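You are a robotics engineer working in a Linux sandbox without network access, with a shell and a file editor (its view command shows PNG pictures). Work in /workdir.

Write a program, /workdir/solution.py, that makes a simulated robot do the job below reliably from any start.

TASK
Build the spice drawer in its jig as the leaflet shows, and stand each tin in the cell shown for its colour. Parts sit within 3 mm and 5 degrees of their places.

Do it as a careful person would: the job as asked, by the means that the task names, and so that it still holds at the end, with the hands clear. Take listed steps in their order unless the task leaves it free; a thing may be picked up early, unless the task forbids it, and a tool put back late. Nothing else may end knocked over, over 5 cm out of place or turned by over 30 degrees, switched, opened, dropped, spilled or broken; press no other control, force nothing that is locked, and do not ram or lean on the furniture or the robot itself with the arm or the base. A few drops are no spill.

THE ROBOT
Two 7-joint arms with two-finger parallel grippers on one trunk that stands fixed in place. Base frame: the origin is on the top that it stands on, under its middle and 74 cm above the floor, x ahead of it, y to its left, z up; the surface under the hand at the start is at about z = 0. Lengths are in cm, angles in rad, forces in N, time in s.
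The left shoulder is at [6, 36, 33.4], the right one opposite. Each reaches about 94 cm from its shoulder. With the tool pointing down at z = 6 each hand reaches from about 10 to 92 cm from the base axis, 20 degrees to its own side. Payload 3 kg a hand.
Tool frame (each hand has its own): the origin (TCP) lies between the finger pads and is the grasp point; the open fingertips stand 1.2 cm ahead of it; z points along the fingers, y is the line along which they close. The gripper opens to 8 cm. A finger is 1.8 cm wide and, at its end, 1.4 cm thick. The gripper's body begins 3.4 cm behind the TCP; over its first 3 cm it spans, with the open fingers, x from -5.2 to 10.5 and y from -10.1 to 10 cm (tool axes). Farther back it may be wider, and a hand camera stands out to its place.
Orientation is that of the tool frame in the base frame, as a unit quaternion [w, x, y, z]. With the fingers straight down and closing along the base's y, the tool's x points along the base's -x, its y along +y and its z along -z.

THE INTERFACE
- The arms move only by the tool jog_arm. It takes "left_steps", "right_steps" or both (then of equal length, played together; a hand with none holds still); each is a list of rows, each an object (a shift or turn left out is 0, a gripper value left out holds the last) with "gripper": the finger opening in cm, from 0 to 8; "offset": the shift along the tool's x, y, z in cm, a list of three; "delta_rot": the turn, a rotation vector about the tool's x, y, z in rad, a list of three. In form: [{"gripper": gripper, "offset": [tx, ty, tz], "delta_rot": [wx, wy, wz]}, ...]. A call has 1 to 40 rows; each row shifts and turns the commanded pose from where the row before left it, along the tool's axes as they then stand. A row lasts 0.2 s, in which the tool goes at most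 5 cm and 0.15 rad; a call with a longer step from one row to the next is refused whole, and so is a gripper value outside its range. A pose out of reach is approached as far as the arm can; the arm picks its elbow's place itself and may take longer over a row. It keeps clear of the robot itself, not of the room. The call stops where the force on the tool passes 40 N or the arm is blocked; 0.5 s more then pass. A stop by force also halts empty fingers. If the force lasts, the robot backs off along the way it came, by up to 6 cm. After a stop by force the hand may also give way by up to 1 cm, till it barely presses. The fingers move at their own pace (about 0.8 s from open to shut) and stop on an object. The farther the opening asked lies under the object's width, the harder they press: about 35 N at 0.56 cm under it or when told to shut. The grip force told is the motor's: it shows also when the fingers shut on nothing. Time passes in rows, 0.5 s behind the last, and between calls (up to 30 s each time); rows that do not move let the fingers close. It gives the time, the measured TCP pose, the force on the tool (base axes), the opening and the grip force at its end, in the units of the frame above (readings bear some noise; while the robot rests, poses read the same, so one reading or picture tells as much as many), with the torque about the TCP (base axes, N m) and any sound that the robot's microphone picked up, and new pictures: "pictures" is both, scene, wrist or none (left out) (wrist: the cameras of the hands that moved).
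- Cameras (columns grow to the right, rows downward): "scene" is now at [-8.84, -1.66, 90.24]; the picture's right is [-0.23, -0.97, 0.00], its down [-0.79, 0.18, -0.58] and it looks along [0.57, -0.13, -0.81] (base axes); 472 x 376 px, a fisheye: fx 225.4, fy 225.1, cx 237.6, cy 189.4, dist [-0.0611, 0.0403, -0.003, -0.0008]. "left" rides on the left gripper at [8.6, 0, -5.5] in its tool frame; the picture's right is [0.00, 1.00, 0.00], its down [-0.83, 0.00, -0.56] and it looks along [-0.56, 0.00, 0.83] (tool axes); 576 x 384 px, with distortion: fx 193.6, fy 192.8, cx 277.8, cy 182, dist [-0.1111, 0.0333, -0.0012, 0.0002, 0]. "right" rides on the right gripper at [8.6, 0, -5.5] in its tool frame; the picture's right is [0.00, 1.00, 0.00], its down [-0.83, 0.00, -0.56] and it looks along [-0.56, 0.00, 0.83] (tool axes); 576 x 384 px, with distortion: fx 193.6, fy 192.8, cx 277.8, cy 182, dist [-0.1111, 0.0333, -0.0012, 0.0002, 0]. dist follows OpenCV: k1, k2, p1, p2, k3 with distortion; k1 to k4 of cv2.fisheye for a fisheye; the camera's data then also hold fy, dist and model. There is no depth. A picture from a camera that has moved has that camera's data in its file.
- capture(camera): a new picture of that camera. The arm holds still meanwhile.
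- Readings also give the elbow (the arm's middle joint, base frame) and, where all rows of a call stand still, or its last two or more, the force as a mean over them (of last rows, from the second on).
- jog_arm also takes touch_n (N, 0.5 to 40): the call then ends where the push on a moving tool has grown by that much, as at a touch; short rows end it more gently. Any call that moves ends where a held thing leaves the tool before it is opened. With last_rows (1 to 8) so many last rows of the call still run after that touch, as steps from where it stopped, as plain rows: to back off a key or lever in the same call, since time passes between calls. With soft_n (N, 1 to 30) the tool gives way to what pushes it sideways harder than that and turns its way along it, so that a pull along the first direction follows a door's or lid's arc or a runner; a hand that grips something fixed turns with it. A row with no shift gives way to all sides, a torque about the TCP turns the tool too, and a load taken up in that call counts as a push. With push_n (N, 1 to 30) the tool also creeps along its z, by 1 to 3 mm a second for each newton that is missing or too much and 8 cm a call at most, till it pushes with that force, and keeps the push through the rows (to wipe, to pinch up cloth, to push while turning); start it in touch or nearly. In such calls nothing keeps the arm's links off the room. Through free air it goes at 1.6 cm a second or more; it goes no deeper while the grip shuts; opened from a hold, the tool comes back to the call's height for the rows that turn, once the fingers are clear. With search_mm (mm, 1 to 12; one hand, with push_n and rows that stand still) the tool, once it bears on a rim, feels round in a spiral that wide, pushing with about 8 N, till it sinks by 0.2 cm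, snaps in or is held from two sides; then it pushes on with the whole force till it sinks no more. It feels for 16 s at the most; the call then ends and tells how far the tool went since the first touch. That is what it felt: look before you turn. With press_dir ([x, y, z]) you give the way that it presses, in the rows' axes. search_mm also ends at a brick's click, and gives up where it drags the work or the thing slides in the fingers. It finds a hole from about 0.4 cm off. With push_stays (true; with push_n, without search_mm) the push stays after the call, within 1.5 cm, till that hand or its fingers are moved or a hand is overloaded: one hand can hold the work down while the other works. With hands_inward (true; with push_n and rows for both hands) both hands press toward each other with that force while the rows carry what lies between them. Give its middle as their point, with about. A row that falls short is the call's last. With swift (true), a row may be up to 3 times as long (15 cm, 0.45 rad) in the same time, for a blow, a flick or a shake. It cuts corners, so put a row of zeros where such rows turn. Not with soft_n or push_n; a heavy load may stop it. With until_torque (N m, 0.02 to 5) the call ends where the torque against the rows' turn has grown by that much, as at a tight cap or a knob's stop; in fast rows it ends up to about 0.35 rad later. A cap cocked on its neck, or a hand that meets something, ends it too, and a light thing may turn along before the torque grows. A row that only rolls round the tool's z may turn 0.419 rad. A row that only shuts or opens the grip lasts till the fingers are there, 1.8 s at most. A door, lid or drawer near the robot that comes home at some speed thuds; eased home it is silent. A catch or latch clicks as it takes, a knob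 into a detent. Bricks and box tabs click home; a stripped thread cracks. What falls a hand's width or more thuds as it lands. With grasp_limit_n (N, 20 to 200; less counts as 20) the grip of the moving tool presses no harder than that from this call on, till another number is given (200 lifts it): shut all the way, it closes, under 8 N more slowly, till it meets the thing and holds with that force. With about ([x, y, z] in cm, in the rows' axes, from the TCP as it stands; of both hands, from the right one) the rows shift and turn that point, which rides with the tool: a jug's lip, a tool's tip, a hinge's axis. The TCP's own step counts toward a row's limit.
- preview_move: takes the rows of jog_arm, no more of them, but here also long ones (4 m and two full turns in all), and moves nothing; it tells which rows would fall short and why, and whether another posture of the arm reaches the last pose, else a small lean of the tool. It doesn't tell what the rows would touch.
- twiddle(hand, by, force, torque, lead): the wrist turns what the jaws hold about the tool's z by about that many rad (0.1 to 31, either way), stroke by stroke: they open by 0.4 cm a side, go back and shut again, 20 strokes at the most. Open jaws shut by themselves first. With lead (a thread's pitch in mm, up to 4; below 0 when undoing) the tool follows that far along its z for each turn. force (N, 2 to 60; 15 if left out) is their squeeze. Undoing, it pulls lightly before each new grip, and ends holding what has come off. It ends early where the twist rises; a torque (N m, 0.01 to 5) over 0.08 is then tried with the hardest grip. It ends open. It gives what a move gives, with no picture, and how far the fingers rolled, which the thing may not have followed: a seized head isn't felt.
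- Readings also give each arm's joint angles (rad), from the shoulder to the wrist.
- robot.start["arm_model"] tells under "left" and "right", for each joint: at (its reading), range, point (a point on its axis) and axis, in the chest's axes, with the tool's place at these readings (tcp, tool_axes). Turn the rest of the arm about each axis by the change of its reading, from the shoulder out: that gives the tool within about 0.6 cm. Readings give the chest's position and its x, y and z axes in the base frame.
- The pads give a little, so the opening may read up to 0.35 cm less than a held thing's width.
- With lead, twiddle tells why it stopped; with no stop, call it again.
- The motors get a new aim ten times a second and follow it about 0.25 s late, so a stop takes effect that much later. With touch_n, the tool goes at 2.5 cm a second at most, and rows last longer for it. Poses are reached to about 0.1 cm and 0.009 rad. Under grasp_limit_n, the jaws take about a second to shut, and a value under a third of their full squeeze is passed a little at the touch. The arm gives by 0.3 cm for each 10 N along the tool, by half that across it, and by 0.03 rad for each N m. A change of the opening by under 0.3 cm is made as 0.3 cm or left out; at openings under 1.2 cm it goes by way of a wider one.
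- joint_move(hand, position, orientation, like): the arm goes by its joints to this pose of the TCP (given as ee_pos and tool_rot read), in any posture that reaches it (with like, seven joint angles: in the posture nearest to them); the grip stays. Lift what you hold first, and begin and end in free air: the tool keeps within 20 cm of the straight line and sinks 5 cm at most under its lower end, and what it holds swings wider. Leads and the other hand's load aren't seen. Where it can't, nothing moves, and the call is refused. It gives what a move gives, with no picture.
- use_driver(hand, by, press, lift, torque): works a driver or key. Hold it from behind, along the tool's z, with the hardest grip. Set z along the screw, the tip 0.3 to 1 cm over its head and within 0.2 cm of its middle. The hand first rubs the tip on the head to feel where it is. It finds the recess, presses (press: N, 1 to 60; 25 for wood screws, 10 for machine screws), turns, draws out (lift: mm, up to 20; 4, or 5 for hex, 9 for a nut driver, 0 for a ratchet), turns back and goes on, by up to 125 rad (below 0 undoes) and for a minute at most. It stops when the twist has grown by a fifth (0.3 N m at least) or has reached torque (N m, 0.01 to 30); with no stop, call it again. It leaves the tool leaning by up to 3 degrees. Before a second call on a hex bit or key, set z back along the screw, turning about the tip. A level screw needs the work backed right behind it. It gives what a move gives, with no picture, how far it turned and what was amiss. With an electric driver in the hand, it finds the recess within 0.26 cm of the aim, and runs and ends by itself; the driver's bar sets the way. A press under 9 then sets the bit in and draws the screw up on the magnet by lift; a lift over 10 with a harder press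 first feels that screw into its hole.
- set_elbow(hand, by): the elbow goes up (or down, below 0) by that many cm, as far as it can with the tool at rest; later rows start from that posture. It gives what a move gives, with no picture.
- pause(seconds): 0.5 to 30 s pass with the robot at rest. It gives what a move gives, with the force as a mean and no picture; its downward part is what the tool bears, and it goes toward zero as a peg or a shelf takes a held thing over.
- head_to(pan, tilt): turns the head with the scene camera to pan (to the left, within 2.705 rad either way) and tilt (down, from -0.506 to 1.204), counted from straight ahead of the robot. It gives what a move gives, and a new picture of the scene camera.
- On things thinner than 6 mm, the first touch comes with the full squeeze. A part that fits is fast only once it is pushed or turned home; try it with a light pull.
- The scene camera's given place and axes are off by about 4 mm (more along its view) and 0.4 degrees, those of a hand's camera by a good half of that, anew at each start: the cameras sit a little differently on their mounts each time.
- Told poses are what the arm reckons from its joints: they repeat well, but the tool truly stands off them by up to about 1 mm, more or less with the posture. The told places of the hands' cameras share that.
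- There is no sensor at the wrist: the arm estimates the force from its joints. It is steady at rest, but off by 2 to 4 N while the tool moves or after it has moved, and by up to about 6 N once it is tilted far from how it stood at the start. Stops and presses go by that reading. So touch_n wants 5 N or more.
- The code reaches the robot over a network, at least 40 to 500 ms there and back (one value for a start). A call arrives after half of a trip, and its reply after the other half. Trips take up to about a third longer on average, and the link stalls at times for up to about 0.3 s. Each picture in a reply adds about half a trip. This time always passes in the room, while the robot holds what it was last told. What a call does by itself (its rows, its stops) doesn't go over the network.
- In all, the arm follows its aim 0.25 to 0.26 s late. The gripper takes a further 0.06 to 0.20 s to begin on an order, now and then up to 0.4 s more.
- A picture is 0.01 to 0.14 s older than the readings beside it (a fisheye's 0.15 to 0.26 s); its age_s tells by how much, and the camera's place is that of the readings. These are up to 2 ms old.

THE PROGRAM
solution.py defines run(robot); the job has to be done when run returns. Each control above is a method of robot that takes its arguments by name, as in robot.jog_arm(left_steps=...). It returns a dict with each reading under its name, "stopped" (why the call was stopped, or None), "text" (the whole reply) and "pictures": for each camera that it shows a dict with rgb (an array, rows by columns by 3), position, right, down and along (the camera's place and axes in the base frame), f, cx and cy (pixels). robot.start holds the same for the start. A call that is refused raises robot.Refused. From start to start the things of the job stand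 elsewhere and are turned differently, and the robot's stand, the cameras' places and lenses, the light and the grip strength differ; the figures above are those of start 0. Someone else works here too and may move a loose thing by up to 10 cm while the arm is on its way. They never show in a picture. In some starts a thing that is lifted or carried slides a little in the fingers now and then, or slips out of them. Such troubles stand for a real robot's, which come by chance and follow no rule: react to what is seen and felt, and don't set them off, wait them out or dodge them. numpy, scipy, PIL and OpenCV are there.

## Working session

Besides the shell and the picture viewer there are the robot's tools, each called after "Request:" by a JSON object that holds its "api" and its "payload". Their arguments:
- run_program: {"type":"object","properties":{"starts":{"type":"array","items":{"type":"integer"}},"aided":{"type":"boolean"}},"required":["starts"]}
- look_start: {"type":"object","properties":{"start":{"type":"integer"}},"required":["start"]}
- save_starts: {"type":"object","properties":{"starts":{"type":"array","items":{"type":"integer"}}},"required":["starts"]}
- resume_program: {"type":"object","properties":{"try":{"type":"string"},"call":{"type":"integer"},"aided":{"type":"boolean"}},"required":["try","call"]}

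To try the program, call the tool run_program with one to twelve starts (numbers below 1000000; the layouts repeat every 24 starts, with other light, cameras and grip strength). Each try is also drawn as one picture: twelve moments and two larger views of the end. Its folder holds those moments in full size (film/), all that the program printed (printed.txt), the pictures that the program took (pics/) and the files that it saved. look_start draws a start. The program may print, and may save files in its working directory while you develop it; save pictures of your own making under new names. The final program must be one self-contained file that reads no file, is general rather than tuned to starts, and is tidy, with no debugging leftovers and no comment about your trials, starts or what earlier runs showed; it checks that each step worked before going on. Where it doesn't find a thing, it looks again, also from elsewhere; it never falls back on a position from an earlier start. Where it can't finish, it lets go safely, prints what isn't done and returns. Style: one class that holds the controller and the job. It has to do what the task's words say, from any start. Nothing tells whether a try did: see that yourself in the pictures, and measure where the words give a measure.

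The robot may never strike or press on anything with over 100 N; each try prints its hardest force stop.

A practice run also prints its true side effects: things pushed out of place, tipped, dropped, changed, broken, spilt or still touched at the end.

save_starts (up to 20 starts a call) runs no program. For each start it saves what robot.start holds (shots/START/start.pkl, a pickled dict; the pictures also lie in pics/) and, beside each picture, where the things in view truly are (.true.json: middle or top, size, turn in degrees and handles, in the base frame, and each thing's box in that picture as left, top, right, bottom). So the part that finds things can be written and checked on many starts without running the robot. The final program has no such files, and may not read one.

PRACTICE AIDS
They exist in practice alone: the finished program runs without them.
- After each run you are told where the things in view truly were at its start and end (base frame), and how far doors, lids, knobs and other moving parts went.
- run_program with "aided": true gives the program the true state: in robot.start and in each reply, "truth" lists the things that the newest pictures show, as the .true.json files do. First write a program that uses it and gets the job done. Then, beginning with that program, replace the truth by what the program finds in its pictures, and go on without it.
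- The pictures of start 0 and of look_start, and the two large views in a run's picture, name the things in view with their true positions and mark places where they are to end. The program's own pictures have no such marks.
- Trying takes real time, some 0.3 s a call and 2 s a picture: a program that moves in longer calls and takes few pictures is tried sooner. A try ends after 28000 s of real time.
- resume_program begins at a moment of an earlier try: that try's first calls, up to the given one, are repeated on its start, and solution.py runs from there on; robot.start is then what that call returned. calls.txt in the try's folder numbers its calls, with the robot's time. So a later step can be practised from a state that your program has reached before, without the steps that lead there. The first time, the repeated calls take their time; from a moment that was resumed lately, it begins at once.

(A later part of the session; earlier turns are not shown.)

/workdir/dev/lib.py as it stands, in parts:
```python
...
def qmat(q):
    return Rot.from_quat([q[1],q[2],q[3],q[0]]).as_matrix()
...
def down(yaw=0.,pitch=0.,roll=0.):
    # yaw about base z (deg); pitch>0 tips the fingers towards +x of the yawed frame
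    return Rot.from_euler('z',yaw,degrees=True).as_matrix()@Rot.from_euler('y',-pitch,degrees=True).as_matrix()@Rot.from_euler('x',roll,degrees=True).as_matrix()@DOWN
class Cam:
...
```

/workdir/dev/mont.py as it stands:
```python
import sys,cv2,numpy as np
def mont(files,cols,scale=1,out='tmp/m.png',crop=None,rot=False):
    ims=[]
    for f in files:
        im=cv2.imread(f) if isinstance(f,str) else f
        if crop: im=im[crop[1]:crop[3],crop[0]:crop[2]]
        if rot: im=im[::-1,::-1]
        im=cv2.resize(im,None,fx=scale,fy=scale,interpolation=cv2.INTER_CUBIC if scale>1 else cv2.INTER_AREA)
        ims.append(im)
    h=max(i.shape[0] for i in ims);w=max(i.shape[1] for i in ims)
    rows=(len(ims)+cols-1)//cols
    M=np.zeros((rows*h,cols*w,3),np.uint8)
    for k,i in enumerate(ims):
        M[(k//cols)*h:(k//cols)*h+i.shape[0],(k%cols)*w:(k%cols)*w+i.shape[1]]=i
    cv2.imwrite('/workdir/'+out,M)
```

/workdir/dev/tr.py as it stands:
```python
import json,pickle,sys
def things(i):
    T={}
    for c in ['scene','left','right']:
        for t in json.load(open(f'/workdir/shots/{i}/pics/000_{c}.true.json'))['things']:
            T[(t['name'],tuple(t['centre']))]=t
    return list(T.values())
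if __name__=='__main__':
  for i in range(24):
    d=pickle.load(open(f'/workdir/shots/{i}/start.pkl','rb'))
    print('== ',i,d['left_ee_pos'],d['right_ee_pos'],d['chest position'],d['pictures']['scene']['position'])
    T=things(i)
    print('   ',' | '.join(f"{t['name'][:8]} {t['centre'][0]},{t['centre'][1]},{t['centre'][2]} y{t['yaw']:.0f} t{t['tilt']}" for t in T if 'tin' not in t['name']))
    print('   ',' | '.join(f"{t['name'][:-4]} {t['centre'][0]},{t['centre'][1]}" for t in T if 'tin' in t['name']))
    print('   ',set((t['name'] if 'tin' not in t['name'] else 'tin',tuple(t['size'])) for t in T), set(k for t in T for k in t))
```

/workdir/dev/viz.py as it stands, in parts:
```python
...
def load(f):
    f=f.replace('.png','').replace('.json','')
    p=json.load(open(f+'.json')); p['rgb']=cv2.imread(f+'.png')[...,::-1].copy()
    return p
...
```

View /workdir/tmp/a.png

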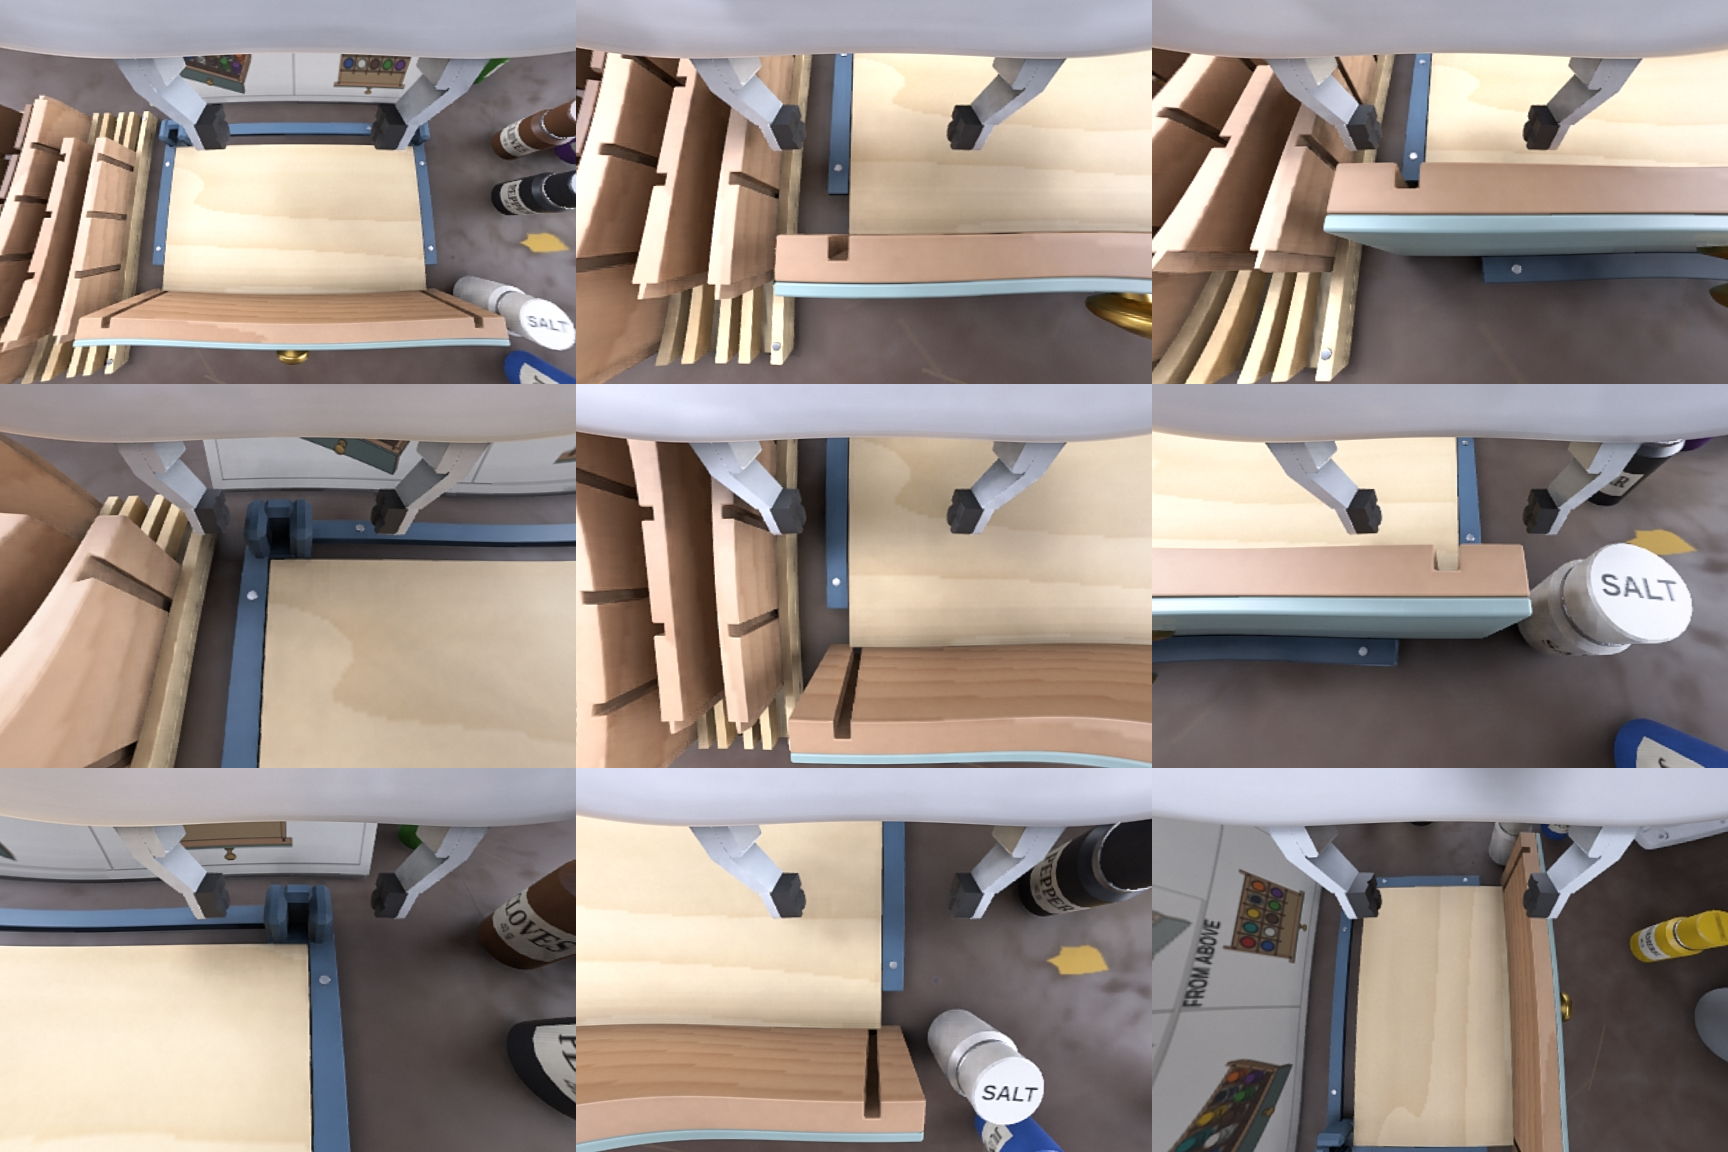

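```bash
cd /workdir && cat runs/004_start6/pics/005_left.json; echo; python -c "
import pickle
d=pickle.load(open('shots/6/start.pkl','rb'))
for k,v in d.items():
    if k=='pictures':
        for c,p in v.items(): print(c,{a:b for a,b in p.items() if a!='rgb'})
    else: print(k,v)
"; head -c 1500 shots/6/pics/000_scene.true.json; python dev/tr.py | grep '==' 
```

```text
{"position": [30.21, 10.96, 14.89], "right": [0.0007, 1.0, -0.0015], "down": [0.9874, -0.0004, 0.1582], "along": [0.1582, -0.0015, -0.9874], "f": 193.6, "cx": 277.8, "cy": 182.0, "fy": 192.8, "dist": [-0.1111, 0.0333, -0.0012, 0.0002, 0], "model": "radial", "age_s": 0.108}
stopped None
text time_s: 0.0
left_ee_pos: [49.64, 29.16, 28.25]
left_tool_rot: [0.0, 0.0, 1.0, 0.0]
left_wrist_force: [0.0, 0.0, 0.0]
left_torque: [0.0, 0.0, 0.0]
left_width: 8.0
left_grasp_force: 0.1
left_joint angles: [0.087, -0.257, 0.066, 2.489, 0.021, 0.908, 0.138]
left_elbow: [5.91, 35.51, 66.09]
right_ee_pos: [62.4, -19.65, 29.3]
right_tool_rot: [-0.001, 0.0, 1.0, 0.0]
right_wrist_force: [0.0, 0.0, 0.0]
right_torque: [0.0, 0.0, 0.0]
right_width: 8.0
right_grasp_force: 0.2
right_joint angles: [0.182, 0.155, 0.105, 1.974, -0.019, 1.016, 0.295]
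right_elbow: [18.6, -32.8, 63.39]
chest position: [0.0, -0.01, 33.39]
chest axes: [[1.0, 0.0, 0.0], [0.0, 1.0, 0.0], [0.0, 0.0, 1.0]]
head pan, tilt: [0.082, 0.956]
time_s 0.0
left_ee_pos [49.64, 29.16, 28.25]
left_tool_rot [0.0, 0.0, 1.0, 0.0]
left_wrist_force [0.0, 0.0, 0.0]
left_torque [0.0, 0.0, 0.0]
left_width 8.0
left_grasp_force 0.1
left_joint angles [0.087, -0.257, 0.066, 2.489, 0.021, 0.908, 0.138]
left_elbow [5.91, 35.51, 66.09]
right_ee_pos [62.4, -19.65, 29.3]
right_tool_rot [-0.001, 0.0, 1.0, 0.0]
right_wrist_force [0.0, 0.0, 0.0]
right_torque [0.0, 0.0, 0.0]
right_width 8.0
right_grasp_force 0.2
right_joint angles [0.182, 0.155, 0.105, 1.974, -0.019, 1.016, 0.295]
right_elbow [18.6, -32.8, 63.39]
chest position [0.0, -0.01, 33.39]
chest axes [[1.0, 0.0, 0.0], [0.0, 1.0, 0.0], [0.0, 0.0, 1.0]]
head pan, tilt [0.082, 0.956]
scene {'position': array([-8.73,  0.6 , 90.18]), 'right': array([ 0.0815, -0.9967,  0.    ]), 'down': array([-0.8148, -0.0666, -0.5759]), 'along': array([ 0.574 ,  0.0469, -0.8175]), 'f': 225.4, 'cx': 237.6, 'cy': 189.4, 'fy': 225.1, 'dist': array([-0.0611,  0.0403, -0.003 , -0.0008]), 'model': 'fisheye', 'age_s': 0.162}
right {'position': array([ 53.88, -19.69,  34.78]), 'right': array([-5.e-04,  1.e+00, -1.e-03]), 'down': array([0.8281, 0.001 , 0.5604]), 'along': array([ 5.604e-01, -5.000e-04, -8.281e-01]), 'f': 193.6, 'cx': 277.8, 'cy': 182.0, 'fy': 192.8, 'dist': array([-0.1111,  0.0333, -0.0012,  0.0002,  0.    ]), 'model': 'radial', 'age_s': 0.105}
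left {'position': array([41.21, 29.18, 33.77]), 'right': array([-2.e-04,  1.e+00, -5.e-04]), 'down': array([8.268e-01, 5.000e-04, 5.626e-01]), 'along': array([ 5.626e-01, -3.000e-04, -8.268e-01]), 'f': 193.6, 'cx': 277.8, 'cy': 182.0, 'fy': 192.8, 'dist': array([-0.1111,  0.0333, -0.0012,  0.0002,  0.    ]), 'model': 'radial', 'age_s': 0.092}
arm_model {'left': {'at': [0.08727, -0.25569, 0.06685, 2.48849, 0.02129, 0.90809, 0.13858], 'range': [[-2.86234, 2.86234], [-1.72788, 1.72788], [-2.86234, 2.86234], [0.10472, 3.03687], [-2.86234, 2.86234], [-0.57596, 3.12414], [-3.64774, 2.07694]], 'point': [[6.0, 36.0, 0.0], [6.0, 36.0, 0.0], [-1.96, 36.7, 30.58], [5.92, 35.45, 32.66], [40.91, 30.38, 15.55], [40.91, 30.38, 15.55], [49.63, 29.17, 4.85]], 'axis': [[0.0, 0.0, -1.0], [0.0872, 0.9962, 0.0], [0.252, -0.0221, -0.9675], [0.1515, 0.9883, 0.0169], [-0.7809, 0.1092, 0.615], [0.1386, 0.9904, 0.0002], [-0.0004, -0.0001, 1.0]], 'slides': [False, False, False, False, False, False, False], 'tcp': [49.63, 29.17, -5.15], 'tool_axes': [[-1.0, 0.0004, -0.0004], [0.0004, 1.0, 0.0001], [0.0004, 0.0001, -1.0]]}, 'right': {'at': [0.18082, 0.15499, 0.10559, 1.97449, -0.01868, 1.01508, 0.29531], 'range': [[-2.86234, 2.86234], [-1.72788, 1.72788], [-2.86234, 2.86234], [0.10472, 3.03687], [-2.86234, 2.86234], [-0.57596, 3.12414], [-3.64774, 2.07694]], 'point': [[6.0, -36.0, 0.0], [6.0, -36.0, 0.0], [10.8, -35.12, 31.22], [18.62, -32.81, 29.96], [54.01, -22.21, 16.63], [54.01, -22.21, 16.63], [62.41, -19.66, 5.91]], 'axis': [[0.0, 0.0, 1.0], [-0.1798, 0.9837, 0.0], [0.1519, 0.0278, 0.988], [-0.2811, 0.9595, 0.0163], [0.8117, 0.2468, -0.5293], [-0.2907, 0.9568, 0.0004], [-0.0021, -0.0002, -1.0]], 'slides': [False, False, False, False, False, False, False], 'tcp': [62.39, -19.66, -4.09], 'tool_axes':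 [[-1.0, 0.0004, 0.0021], [0.0004, 1.0, -0.0002], [-0.0021, -0.0002, -1.0]]}}
{"time_s": 0.0, "things": [{"name": "drawer side", "centre": [37.1, 18.5, 3.2], "size": [20.8, 1.2, 5.2], "yaw": 0.0, "tilt": 0, "foot_top_z": [0.6, 5.8], "box": [201, 191, 212, 236]}, {"name": "drawer side", "centre": [37.1, 22.2, 3.2], "size": [20.8, 1.2, 5.2], "yaw": 0.0, "tilt": 180, "foot_top_z": [0.6, 5.8], "box": [192, 191, 204, 236]}, {"name": "drawer back", "centre": [37.5, 25.9, 3.2], "size": [30.5, 1.2, 5.2], "yaw": 0.0, "tilt": 0, "foot_top_z": [0.6, 5.8], "box": [181, 180, 199, 244]}, {"name": "long divider", "centre": [37.5, 29.6, 2.4], "size": [30.5, 0.6, 3.6], "yaw": 0.0, "tilt": 0, "foot_top_z": [0.6, 4.2], "box": [173, 183, 192, 244]}, {"name": "long divider", "centre": [37.5, 33.3, 2.4], "size": [30.5, 0.6, 3.6], "yaw": 0.0, "tilt": 0, "foot_top_z": [0.6, 4.2], "box": [166, 182, 184, 243]}, {"name": "short divider", "centre": [29.0, 37.0, 2.4], "size": [13.4, 0.6, 3.6], "yaw": 0.0, "tilt": 0, "foot_top_z": [0.6, 4.2], "box": [158, 211, 170, 242]}, {"name": "short divider", "centre": [29.0, 40.7, 2.4], "size": [13.4, 0.6, 3.6], "yaw": 0.0, "tilt": 0, "foot_top_z": [0.6, 4.2], "box": [150, 211, 162, 240]}, {"name": "short divider", "centre": [45.9, 37.0, 2.4], "size": [13.4, 0.6, 3.6], "yaw": 0.0, "tilt": 0, "foot_top_z": [0.6, 4.2], "box": [167, 182, 177, 209]}, {"name": "short divider", "centre": [45.9, 40.7, 2.4], "size": [13.4, 0.6, 3.6], "yaw": 0.0, "tilt": 0, "foot_top_z": [0.6, 4.2], "box": [160, 182, 170, 207]}, {"name": "paprika tin", "centre": [37.5==  0 [42.35, 49.88, 36.44] [48.51, 0.85, 32.53] [0.0, 0.0, 33.39] [-8.84 -1.66 90.24]
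==  1 [50.54, 44.26, 26.38] [60.71, 3.1, 29.69] [-0.01, -0.01, 33.4] [-10.27   1.14  88.76]
==  2 [48.31, 42.81, 36.38] [64.79, 0.24, 25.79] [-0.0, 0.0, 33.39] [-10.44   0.92  88.6 ]
==  3 [37.8, 47.88, 27.62] [53.9, 7.08, 32.26] [0.0, 0.01, 33.39] [-10.43   0.9   88.6 ]
==  4 [43.19, 49.4, 36.5] [58.02, -4.61, 26.72] [0.01, -0.0, 33.39] [-8.21 -0.21 90.84]
==  5 [48.25, 46.7, 33.2] [69.44, -36.08, 24.13] [-0.01, -0.01, 33.41] [-8.45  0.44 90.51]
==  6 [49.64, 29.16, 28.25] [62.4, -19.65, 29.3] [0.0, -0.01, 33.39] [-8.73  0.6  90.18]
==  7 [40.4, 54.1, 36.24] [61.61, 1.89, 34.18] [0.01, -0.01, 33.41] [-10.37  -0.3   88.6 ]
==  8 [49.22, 38.91, 32.85] [52.24, -7.74, 31.82] [-0.01, 0.0, 33.41] [-8.78  2.08 90.45]
==  9 [53.7, 43.42, 28.23] [65.96, -14.22, 26.67] [-0.01, -0.0, 33.4] [-9.41  0.96 89.48]
==  10 [41.4, 44.25, 36.18] [56.48, -4.31, 27.52] [-0.0, -0.0, 33.41] [-7.82 -1.84 91.83]
==  11 [38.89, 57.91, 27.59] [47.67, 8.89, 36.07] [-0.01, -0.01, 33.41] [-10.74   2.03  88.61]
==  12 [46.41, 48.64, 30.66] [62.5, 6.21, 26.06] [0.01, -0.0, 33.39] [-10.44   0.93  88.61]
==  13 [61.44, 18.81, 28.1] [55.84, -28.49, 33.26] [-0.02, 0.01, 33.39] [-10.05   0.53  88.87]
==  14 [56.96, 27.55, 32.47] [57.83, -28.26, 34.03] [-0.02, 0.01, 33.42] [-7.83  1.59 91.71]
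==  15 [46.73, 29.92, 35.92] [63.56, -16.16, 29.1] [-0.01, -0.01, 33.38] [-8.24  1.72 91.08]
==  16 [45.91, 32.02, 32.73] [59.97, -17.59, 31.71] [0.0, -0.0, 33.4] [-7.95 -2.15 91.7 ]
==  17 [37.81, 46.87, 29.26] [59.49, -4.0, 26.57] [-0.0, 0.02, 33.39] [-10.97  -3.1   88.81]
==  18 [42.76, 41.48, 35.59] [69.39, -35.93, 24.03] [-0.0, -0.01, 33.42] [-10.44  -0.94  88.6 ]
==  19 [50.66, 38.38, 34.28] [51.39, -13.36, 29.92] [0.0, 0.01, 33.38] [-8.65  2.14 90.64]
==  20 [48.41, 46.57, 33.95] [57.12, -8.35, 33.87] [-0.0, 0.02, 33.4] [-10.17  -0.72  88.78]
==  21 [45.84, 41.0, 35.62] [63.85, -12.22, 33.62] [0.0, 0.04, 33.4] [-9.62  2.71 89.77]
==  22 [35.64, 43.25, 27.63] [69.45, -35.99, 27.65] [-0.01, -0.02, 33.39] [-10.41  -0.72  88.6 ]
==  23 [41.83, 34.59, 36.17] [65.26, -2.33, 31.64] [0.01, 0.01, 33.39] [-8.9   1.19 90.06]
```

```bash
cd /workdir && cat > dev/c1.py <<'E'
import sys; sys.path.insert(0,'/workdir/dev')
from viz import *
np.set_printoptions(precision=3,suppress=True,linewidth=150)
ims=[]
for i in range(24):
    d=pickle.load(open(f'shots/{i}/start.pkl','rb'))
    o=[]
    for h in ['left','right']:
        c=Cam(d['pictures'][h]); m=d['arm_model'][h]
        R=Rot.from_matrix(np.array(m['tool_axes']).T).as_matrix(); p=np.array(d[h+'_ee_pos'])
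        Rm=c.R@R
        nom=np.array([[0,1,0],[-np.cos(.597),0,-np.sin(.597)],[-np.sin(.597),0,np.cos(.597)]])
        o+= [R.T@(c.pos-p), np.degrees(Rot.from_matrix(Rm@nom.T).as_rotvec())]
        if h=='left': ims.append(c.rgb[225:285,160:220,::-1])
    print(i,*o)
mont(ims,8,3,'tmp/a.png')
E
python dev/c1.py
```

```text
0 [ 8.667 -0.077 -5.559] [-0.006  0.025 -0.09 ] [ 8.588  0.042 -5.413] [-0.01   0.026 -0.097]
1 [ 8.592 -0.136 -5.507] [ 0.102 -0.041 -0.002] [ 8.585 -0.011 -5.419] [ 0.085 -0.048  0.021]
2 [ 8.487 -0.097 -5.51 ] [0.038 0.044 0.08 ] [ 8.552 -0.036 -5.427] [0.049 0.037 0.08 ]
3 [ 8.637 -0.133 -5.534] [-0.02  -0.062  0.068] [ 8.591  0.023 -5.408] [-0.011 -0.082  0.057]
4 [ 8.678 -0.062 -5.523] [-0.004 -0.1    0.056] [ 8.609  0.033 -5.441] [-0.006 -0.096  0.059]
5 [ 8.643  0.105 -5.535] [ 0.    -0.029 -0.007] [ 8.555  0.041 -5.438] [ 0.    -0.025 -0.012]
6 [ 8.428  0.017 -5.523] [0.005 0.009 0.049] [ 8.531 -0.045 -5.462] [0.002 0.008 0.069]
7 [ 8.594 -0.117 -5.514] [ 0.025 -0.042 -0.023] [ 8.601 -0.035 -5.409] [ 0.016 -0.009 -0.008]
8 [ 8.659 -0.153 -5.555] [0.03  0.05  0.019] [ 8.631 -0.004 -5.418] [0.043 0.051 0.049]
9 [ 8.65   0.132 -5.57 ] [-0.039  0.024 -0.023] [ 8.53   0.042 -5.45 ] [-0.051  0.039 -0.006]
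10 [ 8.687 -0.066 -5.535] [ 0.009 -0.09  -0.039] [ 8.573  0.023 -5.441] [ 0.019 -0.086 -0.029]
11 [ 8.577  0.098 -5.53 ] [ 0.001 -0.052 -0.013] [ 8.519 -0.002 -5.462] [-0.009 -0.062 -0.009]
12 [ 8.436 -0.025 -5.537] [-0.039 -0.089  0.081] [ 8.544 -0.03  -5.433] [-0.039 -0.088  0.065]
13 [ 8.429  0.001 -5.572] [-0.092 -0.016 -0.024] [ 8.541 -0.042 -5.409] [-0.082 -0.014 -0.018]
14 [ 8.718 -0.001 -5.533] [ 0.097 -0.035 -0.067] [ 8.568  0.017 -5.433] [ 0.116 -0.023 -0.069]
15 [ 8.487  0.135 -5.574] [-0.009 -0.013 -0.03 ] [ 8.499 -0.017 -5.421] [-0.024 -0.018 -0.023]
16 [ 8.543 -0.118 -5.546] [ 0.085 -0.059 -0.034] [ 8.609 -0.006 -5.431] [ 0.083 -0.062 -0.034]
17 [ 8.456 -0.105 -5.576] [-0.034  0.11   0.034] [ 8.597 -0.056 -5.415] [-0.024  0.105  0.03 ]
18 [ 8.488  0.123 -5.543] [ 0.075 -0.07  -0.02 ] [ 8.527 -0.007 -5.449] [ 0.09  -0.067 -0.031]
19 [ 8.519 -0.145 -5.542] [ 0.045 -0.079 -0.021] [ 8.607 -0.008 -5.44 ] [ 0.043 -0.09  -0.041]
20 [ 8.389 -0.021 -5.542] [ 0.02  -0.007 -0.018] [ 8.581 -0.065 -5.419] [ 0.029 -0.019 -0.011]
21 [ 8.671 -0.031 -5.548] [-0.035  0.095 -0.017] [ 8.571  0.025 -5.438] [-0.024  0.102  0.005]
22 [ 8.455  0.107 -5.552] [-0.016  0.012 -0.117] [ 8.537 -0.027 -5.444] [-0.013  0.007 -0.132]
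23 [ 8.479  0.111 -5.556] [ 0.022  0.006 -0.027] [ 8.512 -0.016 -5.417] [ 0.029  0.006 -0.022]
```

View /workdir/tmp/a.png

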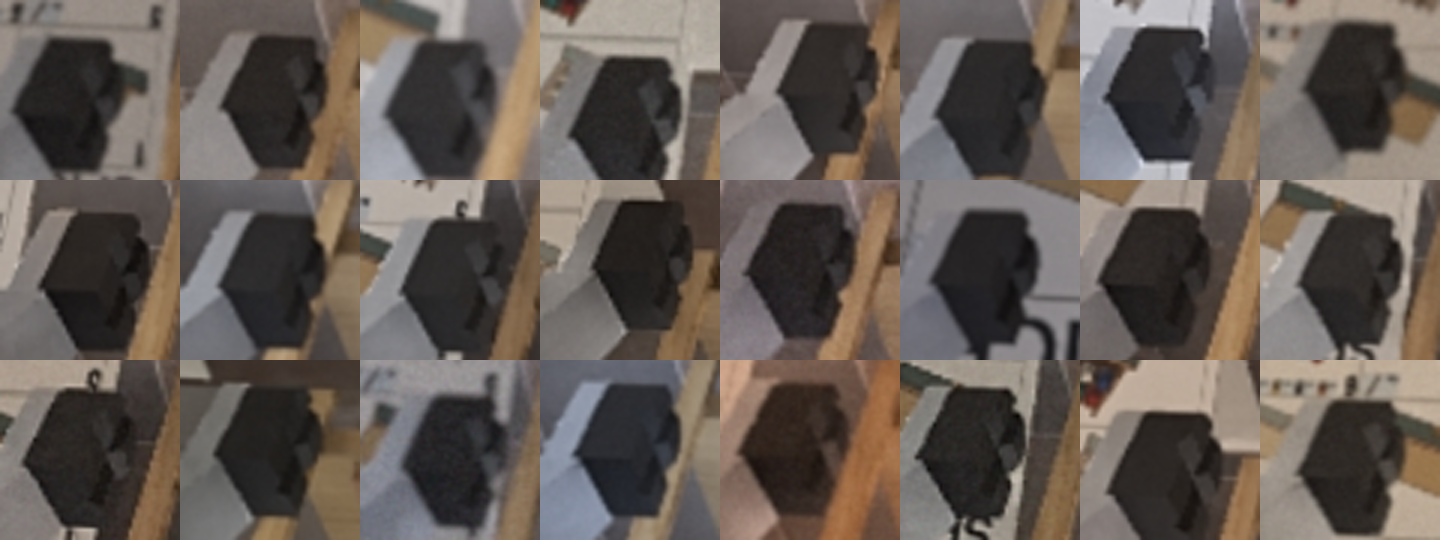

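```bash
cd /workdir && cat > dev/mv.py <<'E'
np.set_printoptions(precision=2,suppress=True,linewidth=170)
class Mv:
    def __init__(s,robot):
        s.r=robot; s.last=robot.start
        s.cmd={h:s.pose(h) for h in ('left','right')}
    def pose(s,h):
        return np.array(s.last[h+'_ee_pos'],float),qmat(s.last[h+'_tool_rot'])
    def rows(s,p0,R0,p1,R1,step=4.,turn=0.14,grip=None):
        rv=Rot.from_matrix(R0.T@R1).as_rotvec()
        n=max(1,int(np.ceil(max(np.linalg.norm(p1-p0)/step,np.linalg.norm(rv)/turn))))
        out=[];R=R0;dR=Rot.from_rotvec(rv/n).as_matrix()
        for i in range(n):
            row={'offset':(R.T@(p1-p0)/n).tolist(),'delta_rot':(rv/n).tolist()}
            if grip is not None: row['gripper']=grip
            out.append(row); R=R@dR
        return out
    def go(s,h,p,R=None,step=4.,grip=None,tag='',still=0,**kw):
        p0,R0=s.cmd[h]; p=np.array(p,float)
        if R is None: R=R0
        rows=s.rows(p0,R0,p,R,step,grip=grip)+[{}]*still
        s.cmd[h]=(p,R)
        while rows:
            s.last=s.r.jog_arm(**{h+'_steps':rows[:40]},**kw); rows=rows[40:]
            if s.last['stopped']:
                print('STOPPED',s.last['stopped']); s.cmd[h]=s.pose(h); break
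        p1,R1=s.pose(h)
        print(tag,h[0],p,'err',p1-p,1000*Rot.from_matrix(R1@R.T).as_rotvec(),'t',s.last['time_s'],'F',s.last[h+'_wrist_force'],s.last[h+'_torque'],'w',s.last[h+'_width'])
        return s.last
    def exact(s,h,p,R,n=2,tag='',**kw):
        p=np.array(p,float)
        s.go(h,p,R,tag=tag,**kw)
        for _ in range(n):
            p1,R1=s.pose(h); pc,Rc=s.cmd[h]
            if np.linalg.norm(p-p1)<0.025 and Rot.from_matrix(R@R1.T).magnitude()<0.002: break
            s.go(h,pc+p-p1,R@R1.T@Rc,tag='  fix')
        p1,R1=s.pose(h)
        print('   final',p1-p,1000*Rot.from_matrix(R1@R.T).as_rotvec())
    def rel(s,h,d,**kw):
        return s.go(h,s.cmd[h][0]+d,None,**kw)
    def grip(s,h,w,**kw):
        s.last=s.r.jog_arm(**{h+'_steps':[{'gripper':w}]},**kw)
        print('  grip',s.last[h+'_width'],s.last[h+'_grasp_force'],s.last[h+'_wrist_force'],s.last[h+'_torque'],s.pose(h)[0])
E
cat > dev/e5.py <<'E'
def run(robot):
    A=Mv(robot); h='left'; Jx,Jy=30.,-3.
    A.go('right',[45,-45,30],down(0,0))
    jobs=[('sideL',[Jx+6.1,Jy+21.5],5.8,1.2,[Jx+8.6,Jy+15.3],0,8.2),
          ('sideR',[Jx+6.1,Jy+25.2],5.8,1.2,[Jx+8.6,Jy-15.3],0,8.2),
          ('back',[Jx+7.5,Jy+28.9],5.8,1.2,[Jx+17.6,Jy],-90,6.2),
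          ('long1',[Jx+7.5,Jy+32.6],4.2,.6,[Jx+11.3,Jy],-90,6.2),
          ('long2',[Jx+7.5,Jy+36.3],4.2,.6,[Jx+5.3,Jy],-90,6.2),
          ('sh1',[Jx+15.9+2.3,Jy+40],4.2,.6,[Jx+10.6+2.3,Jy+3],0,6.2),
          ('sh2',[Jx+15.9+2.3,Jy+43.7],4.2,.6,[Jx+10.6+2.3,Jy-3],0,6.2)]
    for name,pk,top,th,pl,yaw,ent in jobs:
        print('=====',name)
        zg=top-0.6; H=zg-0.6
        A.go(h,pk+[15],down(),grip=th+1.2)
        A.exact(h,pk+[top+2],down())
        A.rel(h,[0,0,zg-top-2],step=1.5)
        A.grip(h,0)
        A.go(h,pk+[15],down(),step=2)
        A.go(h,pl+[15],down(yaw))
        A.exact(h,pl+[ent+H+0.5],down(yaw))
        robot.capture(camera=h)
        r=A.rel(h,[0,0,-1.5],step=.25,touch_n=10,pictures='wrist')
        if not r['stopped']:
            r=A.rel(h,[0,0,1.0-ent+1.0-0.3],step=.5,touch_n=15,pictures='wrist')
        print(r['text'][:200])
        if A.pose(h)[0][2]>1+H+0.3:
            print('NOT SEATED'); robot.capture(camera='scene'); return
        A.grip(h,th+1.2)
        A.go(h,pl+[15],down(yaw),pictures='wrist')
E
cat dev/lib.py dev/mv.py dev/e5.py > solution.py
```

```text
(no output)
```

Request:
{"api": "run_program", "payload": {"starts": [6]}}

```text
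start 6: the program ran to its end; ended at 25 s after 16 calls; force stops 0; side effects: drawer side is still touched; picture: runs/007_start6/film.png
truly, at the start (base frame, cm): drawer side middle [37.1, 18.5, 3.2], turned 0.0 degrees; drawer side middle [37.1, 22.2, 3.2], turned 0.0 degrees; drawer back middle [37.5, 25.9, 3.2], turned 0.0 degrees; long divider middle [37.5, 29.6, 2.4], turned 0.0 degrees; long divider middle [37.5, 33.3, 2.4], turned 0.0 degrees; short divider middle [29.0, 37.0, 2.4], turned 0.0 degrees; short divider middle [29.0, 40.7, 2.4], turned 0.0 degrees; short divider middle [45.9, 37.0, 2.4], turned 0.0 degrees; short divider middle [45.9, 40.7, 2.4], turned 0.0 degrees; paprika tin middle [37.5, -55.6, 3.5], turned 14.0 degrees; sage tin middle [48.4, -52.8, 3.5], turned 61.0 degrees; turmeric tin middle [9.8, -10.8, 3.5], turned 91.0 degrees; pepper tin middle [41.3, -32.2, 3.5], turned -156.0 degrees; mace tin middle [22.1, -47.5, 3.5], turned 97.0 degrees; juniper tin middle [20.7, -30.0, 3.5], turned -160.0 degrees; salt tin middle [29.1, -25.1, 3.5], turned -96.0 degrees
truly, at the end (base frame, cm): drawer side middle [39.7, 12.3, 4.3], turned 0.0 degrees; drawer side middle [37.1, 22.2, 3.2], turned 0.0 degrees; drawer back middle [37.5, 25.9, 3.2], turned 0.0 degrees; long divider middle [37.5, 29.6, 2.4], turned 0.0 degrees; long divider middle [37.5, 33.3, 2.4], turned 0.0 degrees; short divider middle [29.0, 37.0, 2.4], turned 0.0 degrees; short divider middle [29.0, 40.7, 2.4], turned 0.0 degrees; short divider middle [45.9, 37.0, 2.4], turned 0.0 degrees; short divider middle [45.9, 40.7, 2.4], turned 0.0 degrees; paprika tin middle [37.5, -55.6, 3.5], turned 14.0 degrees; sage tin middle [48.4, -52.8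, 3.5], turned 61.0 degrees; turmeric tin middle [9.8, -10.8, 3.5], turned 91.0 degrees; pepper tin middle [41.3, -32.2, 3.5], turned -156.0 degrees; mace tin middle [22.1, -47.5, 3.5], turned 97.0 degrees; juniper tin middle [20.7, -30.0, 3.5], turned -160.0 degrees; salt tin middle [29.1, -25.1, 3.5], turned -96.0 degrees
 r [ 45. -45.  30.] err [-0.15 -0.06  0.  ] [ 4. -2.  0.] t 2.3 F [1.7, -0.1, 0.3] [-0.08, 0.24, -0.1] w 8.0
===== sideL
 l [36.1 18.5 15. ] err [-0.07  0.   -0.06] [0. 0. 2.] t 4.5 F [-0.9, -0.2, -0.7] [0.02, -0.05, -0.05] w 2.44
 l [36.1 18.5  7.8] err [ 0.01  0.02 -0.03] [ 0.  2. -2.] t 5.8 F [-0.9, 0.2, 0.2] [-0.1, 0.01, -0.01] w 2.44
  fix l [36.09 18.48  7.83] err [ 0.02  0.05 -0.04] [-2.  2. -2.] t 6.9 F [-0.8, 0.2, 0.3] [-0.09, 0.02, -0.01] w 2.44
  fix l [36.08 18.45  7.84] err [-0.03  0.01 -0.05] [-2.  2. -4.] t 8.1 F [-0.6, 0.0, 0.4] [-0.03, 0.07, 0.02] w 2.44
   final [-0.05 -0.04 -0.01] [ 0.  0. -2.]
 l [36.08 18.45  5.24] err [ 0.02  0.04 -0.05] [-2.  4. -4.] t 9.4 F [-0.1, -0.4, 0.4] [0.07, 0.07, -0.06] w 2.44
  grip 1.18 23.2 [0.0, -0.4, 0.4] [0.04, 0.0, -0.08] [36.08 18.49  5.2 ]
 l [36.1 18.5 15. ] err [-0.1  -0.01  0.02] [ 0.  2. -2.] t 12.8 F [-0.2, -1.0, -2.1] [0.03, 0.13, -0.01] w 1.18
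 l [38.6 12.3 15. ] err [ 0.04 -0.03 -0.03] [0. 2. 0.] t 14.1 F [-1.4, 0.9, -0.7] [-0.13, -0.05, -0.12] w 1.18
 l [38.6 12.3 13.3] err [ 0.   -0.03  0.01] [-2.  2.  0.] t 15.2 F [-0.9, 0.3, -0.8] [0.01, 0.03, 0.05] w 1.18
  fix l [38.6  12.33 13.29] err [-0.01 -0.05 -0.02] [-4.  4.  0.] t 16.4 F [-1.0, 0.1, -0.8] [-0.01, 0.01, 0.06] w 1.18
  fix l [38.61 12.35 13.32] err [-0.04 -0.01  0.01] [ 2.  0. -2.] t 17.6 F [-0.5, 0.5, -1.4] [-0.06, -0.1, 0.09] w 1.18
   final [-0.03  0.04  0.03] [ 6. -4. -2.]
 l [38.61 12.35 11.82] err [ 0.01 -0.05 -0.01] [2. 0. 0.] t 20.4 F [-0.9, 0.0, -1.0] [-0.07, 0.01, 0.08] w 1.18
STOPPED stopped in row 13 (left hand): the force on the tool changed by as much as was asked; the commanded pose now lies on the row's line, as far along as the tool got
 l [38.61 12.35  5.32] err [-0.16 -0.04  0.78] [ 4. -6. -2.] t 24.3 F [-0.8, -0.4, -0.4] [-0.07, 0.05, -0.03] w 1.2
time_s: 24.3
left_ee_pos: [38.45, 12.31, 6.1]
left_tool_rot: [0.005, 0.001, 1.0, 0.004]
left_wrist_force: [-0.8, -0.4, -0.4]
left_torque: [-0.07, 0.05, -0.03]
left_width: 1.2
left_grasp_force: 22.8
le
NOT SEATED
```

```bash
cd /workdir && ls runs/007_start6/pics runs/007_start6/film; cat runs/007_start6/calls.txt | cut -c1-200; python -c "
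import sys,glob; sys.path.insert(0,'dev')
from mont import mont
f=sorted(glob.glob('runs/007_start6/pics/0[1-9]*_left.png'))
mont(f,2,1.5,'tmp/a.png',rot=True)
"
```

```text
runs/007_start6/film:
00_0s.png
01_6s.png
02_6s.png
03_11s.png
04_11s.png
05_16s.png
06_16s.png
07_24s.png
08_24s.png
09_25s.png
10_25s.png
11_25s.png

runs/007_start6/pics:
000_left.json
000_left.png
000_right.json
000_right.png
000_scene.json
000_scene.png
016_left.json
016_left.png
017_left.json
017_left.png
018_left.json
018_left.png
020_scene.json
020_scene.png
1 2.3 s jog_arm
2 4.5 s jog_arm
3 5.8 s jog_arm
4 6.9 s jog_arm
5 8.1 s jog_arm
6 9.4 s jog_arm
7 10.9 s jog_arm
8 12.8 s jog_arm
9 14.1 s jog_arm
10 15.2 s jog_arm
11 16.4 s jog_arm
12 17.6 s jog_arm
13 18.1 s capture
14 20.4 s jog_arm
15 24.3 s jog_arm
16 24.9 s capture
```

View /workdir/tmp/a.png

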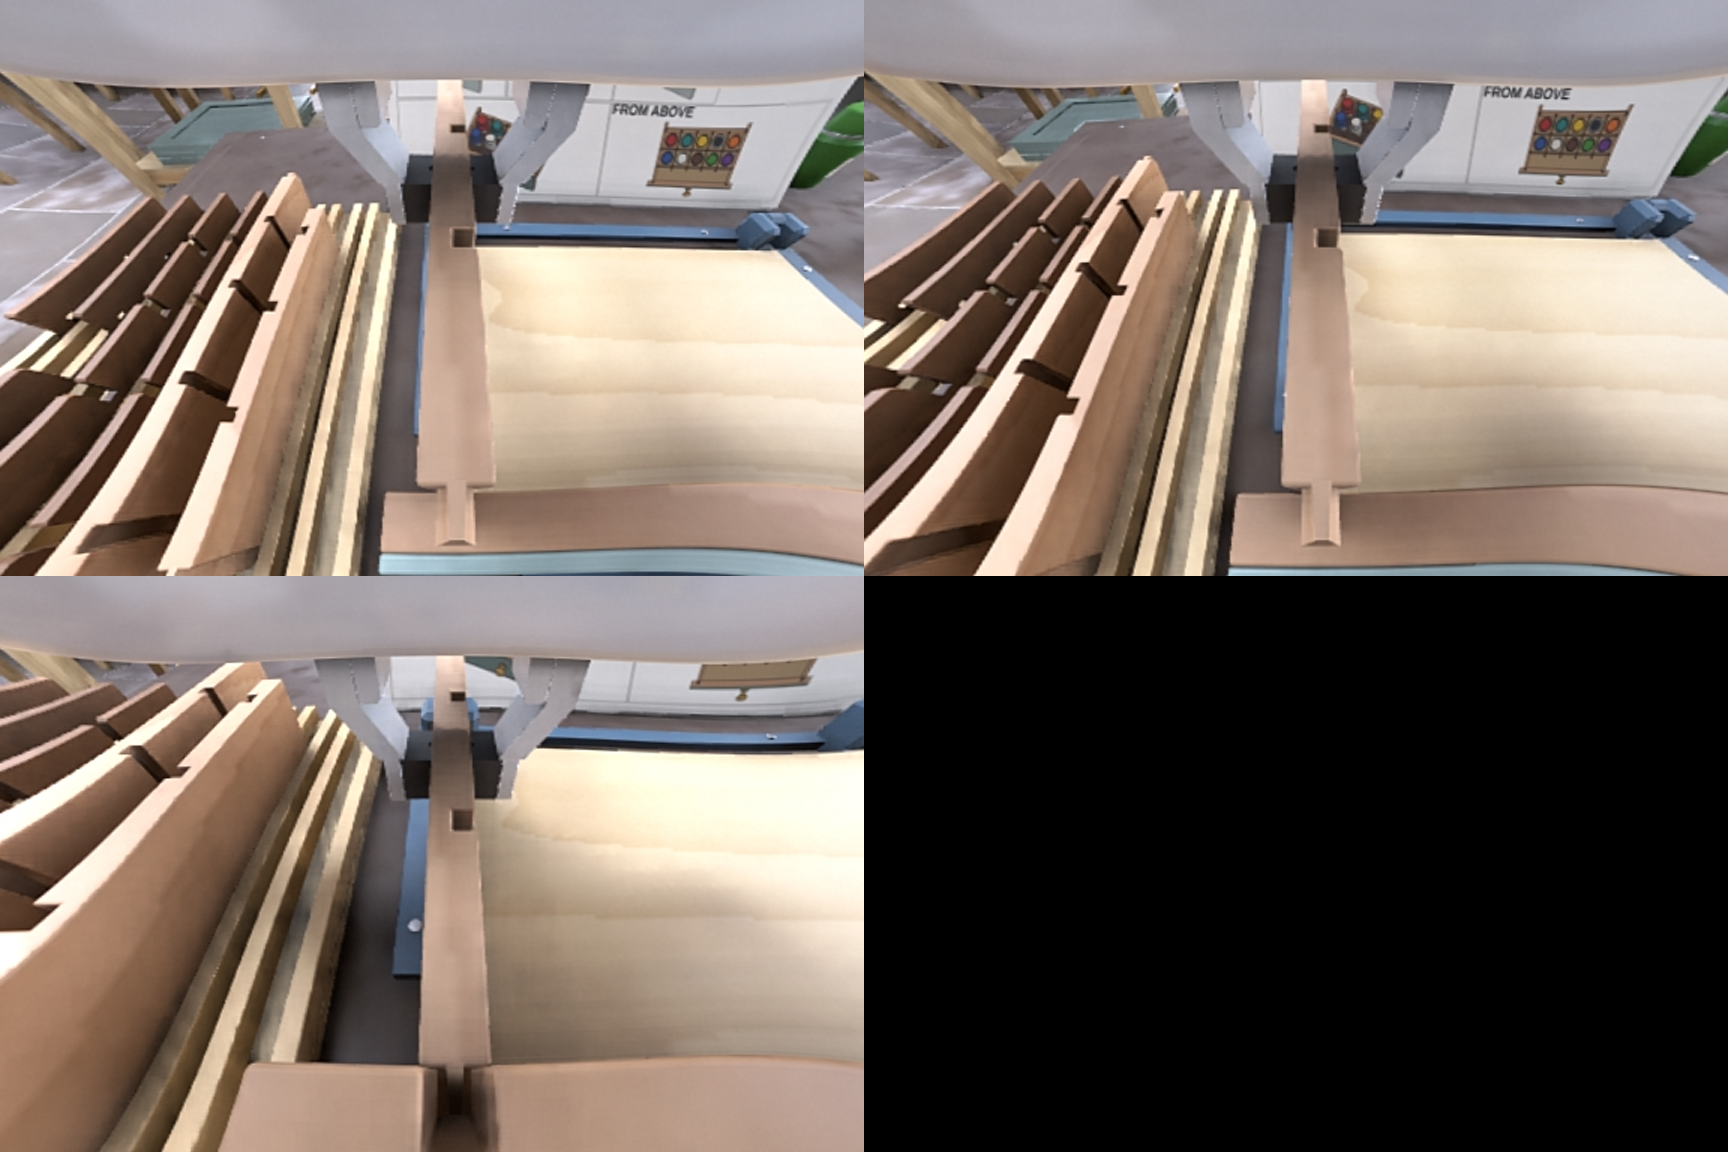

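View /workdir/runs/007_start6/film.png

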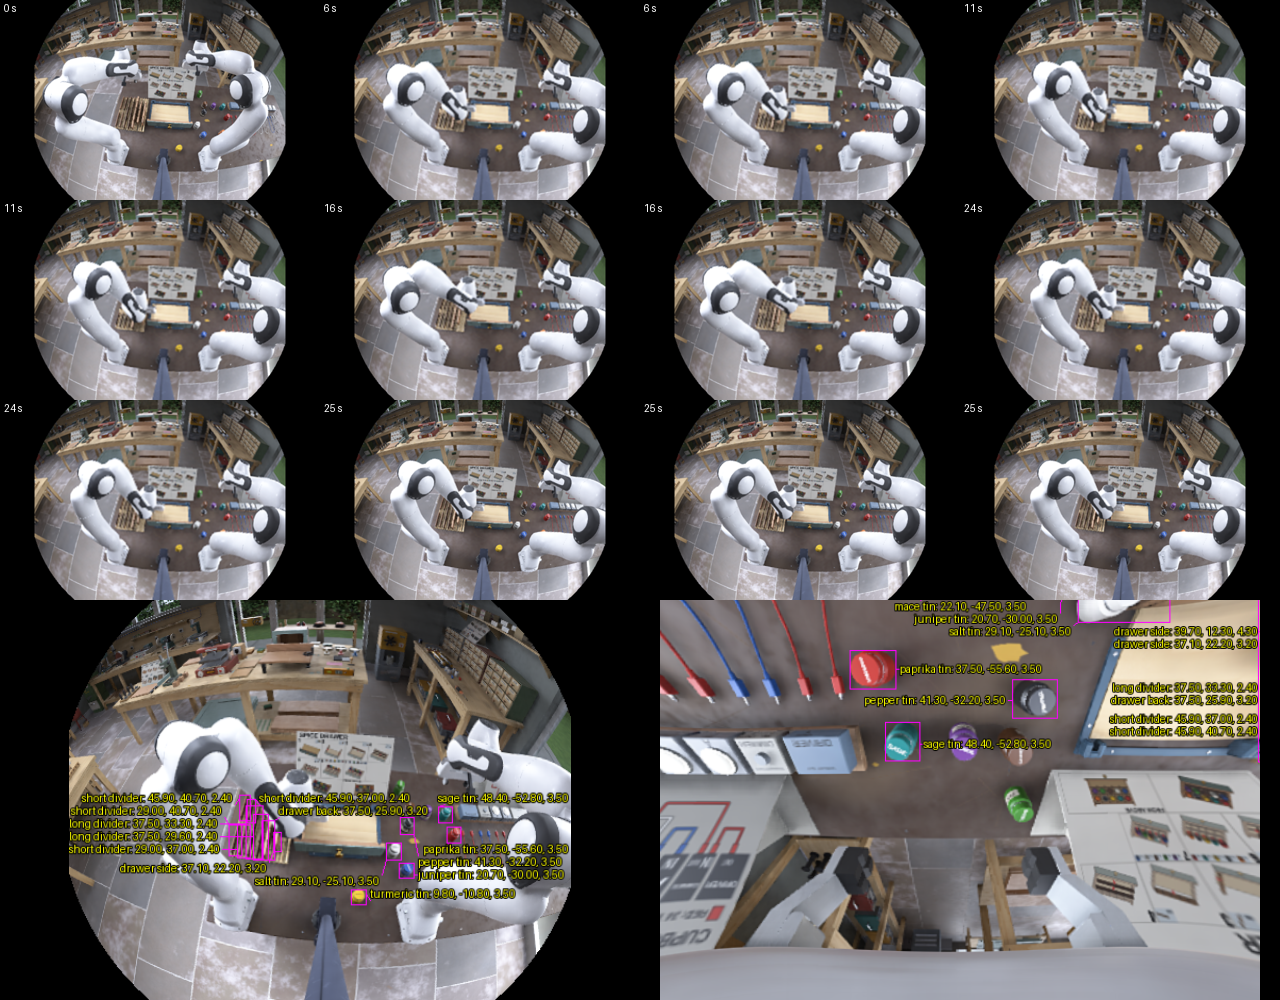

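```bash
cd /workdir && cat > dev/e6.py <<'E'
def tr(r,name,near):
    T=[t for t in r['truth'] if name in t['name']] if isinstance(r['truth'],list) else r['truth']
    t=min(T,key=lambda t:np.linalg.norm(np.array(t['centre'][:2])-near[:2]))
    print('      truth',t['centre'],t['yaw'],t['tilt'],t['foot_top_z'])
def run(robot):
    A=Mv(robot); h='left'; Jx,Jy=30.,-3.
    A.cmd[h]=(np.array([38.61,12.35,11.82]),down())
    for z in [9.5,8.5,8,7.6,7.2,6.8,6.4,6.0,5.6,5.3]:
        r=A.go(h,[38.61,12.35,z],step=.3,still=2,pictures='wrist')
        try: tr(r,'side',A.pose(h)[0])
        except Exception as e: print(e, str(r.get('truth'))[:300])
        if r['stopped']: break
    A.grip(h,2.4)
    r=A.go(h,[38.61,12.35,13],pictures='wrist');tr(r,'side',A.pose(h)[0])
    r=A.go(h,[46,12.3,11],down(-90),pictures='wrist')
    r=A.go(h,[50,4,11],down(-90),pictures='wrist')
E
cat dev/lib.py dev/mv.py dev/e6.py > solution.py
```

```text
(no output)
```

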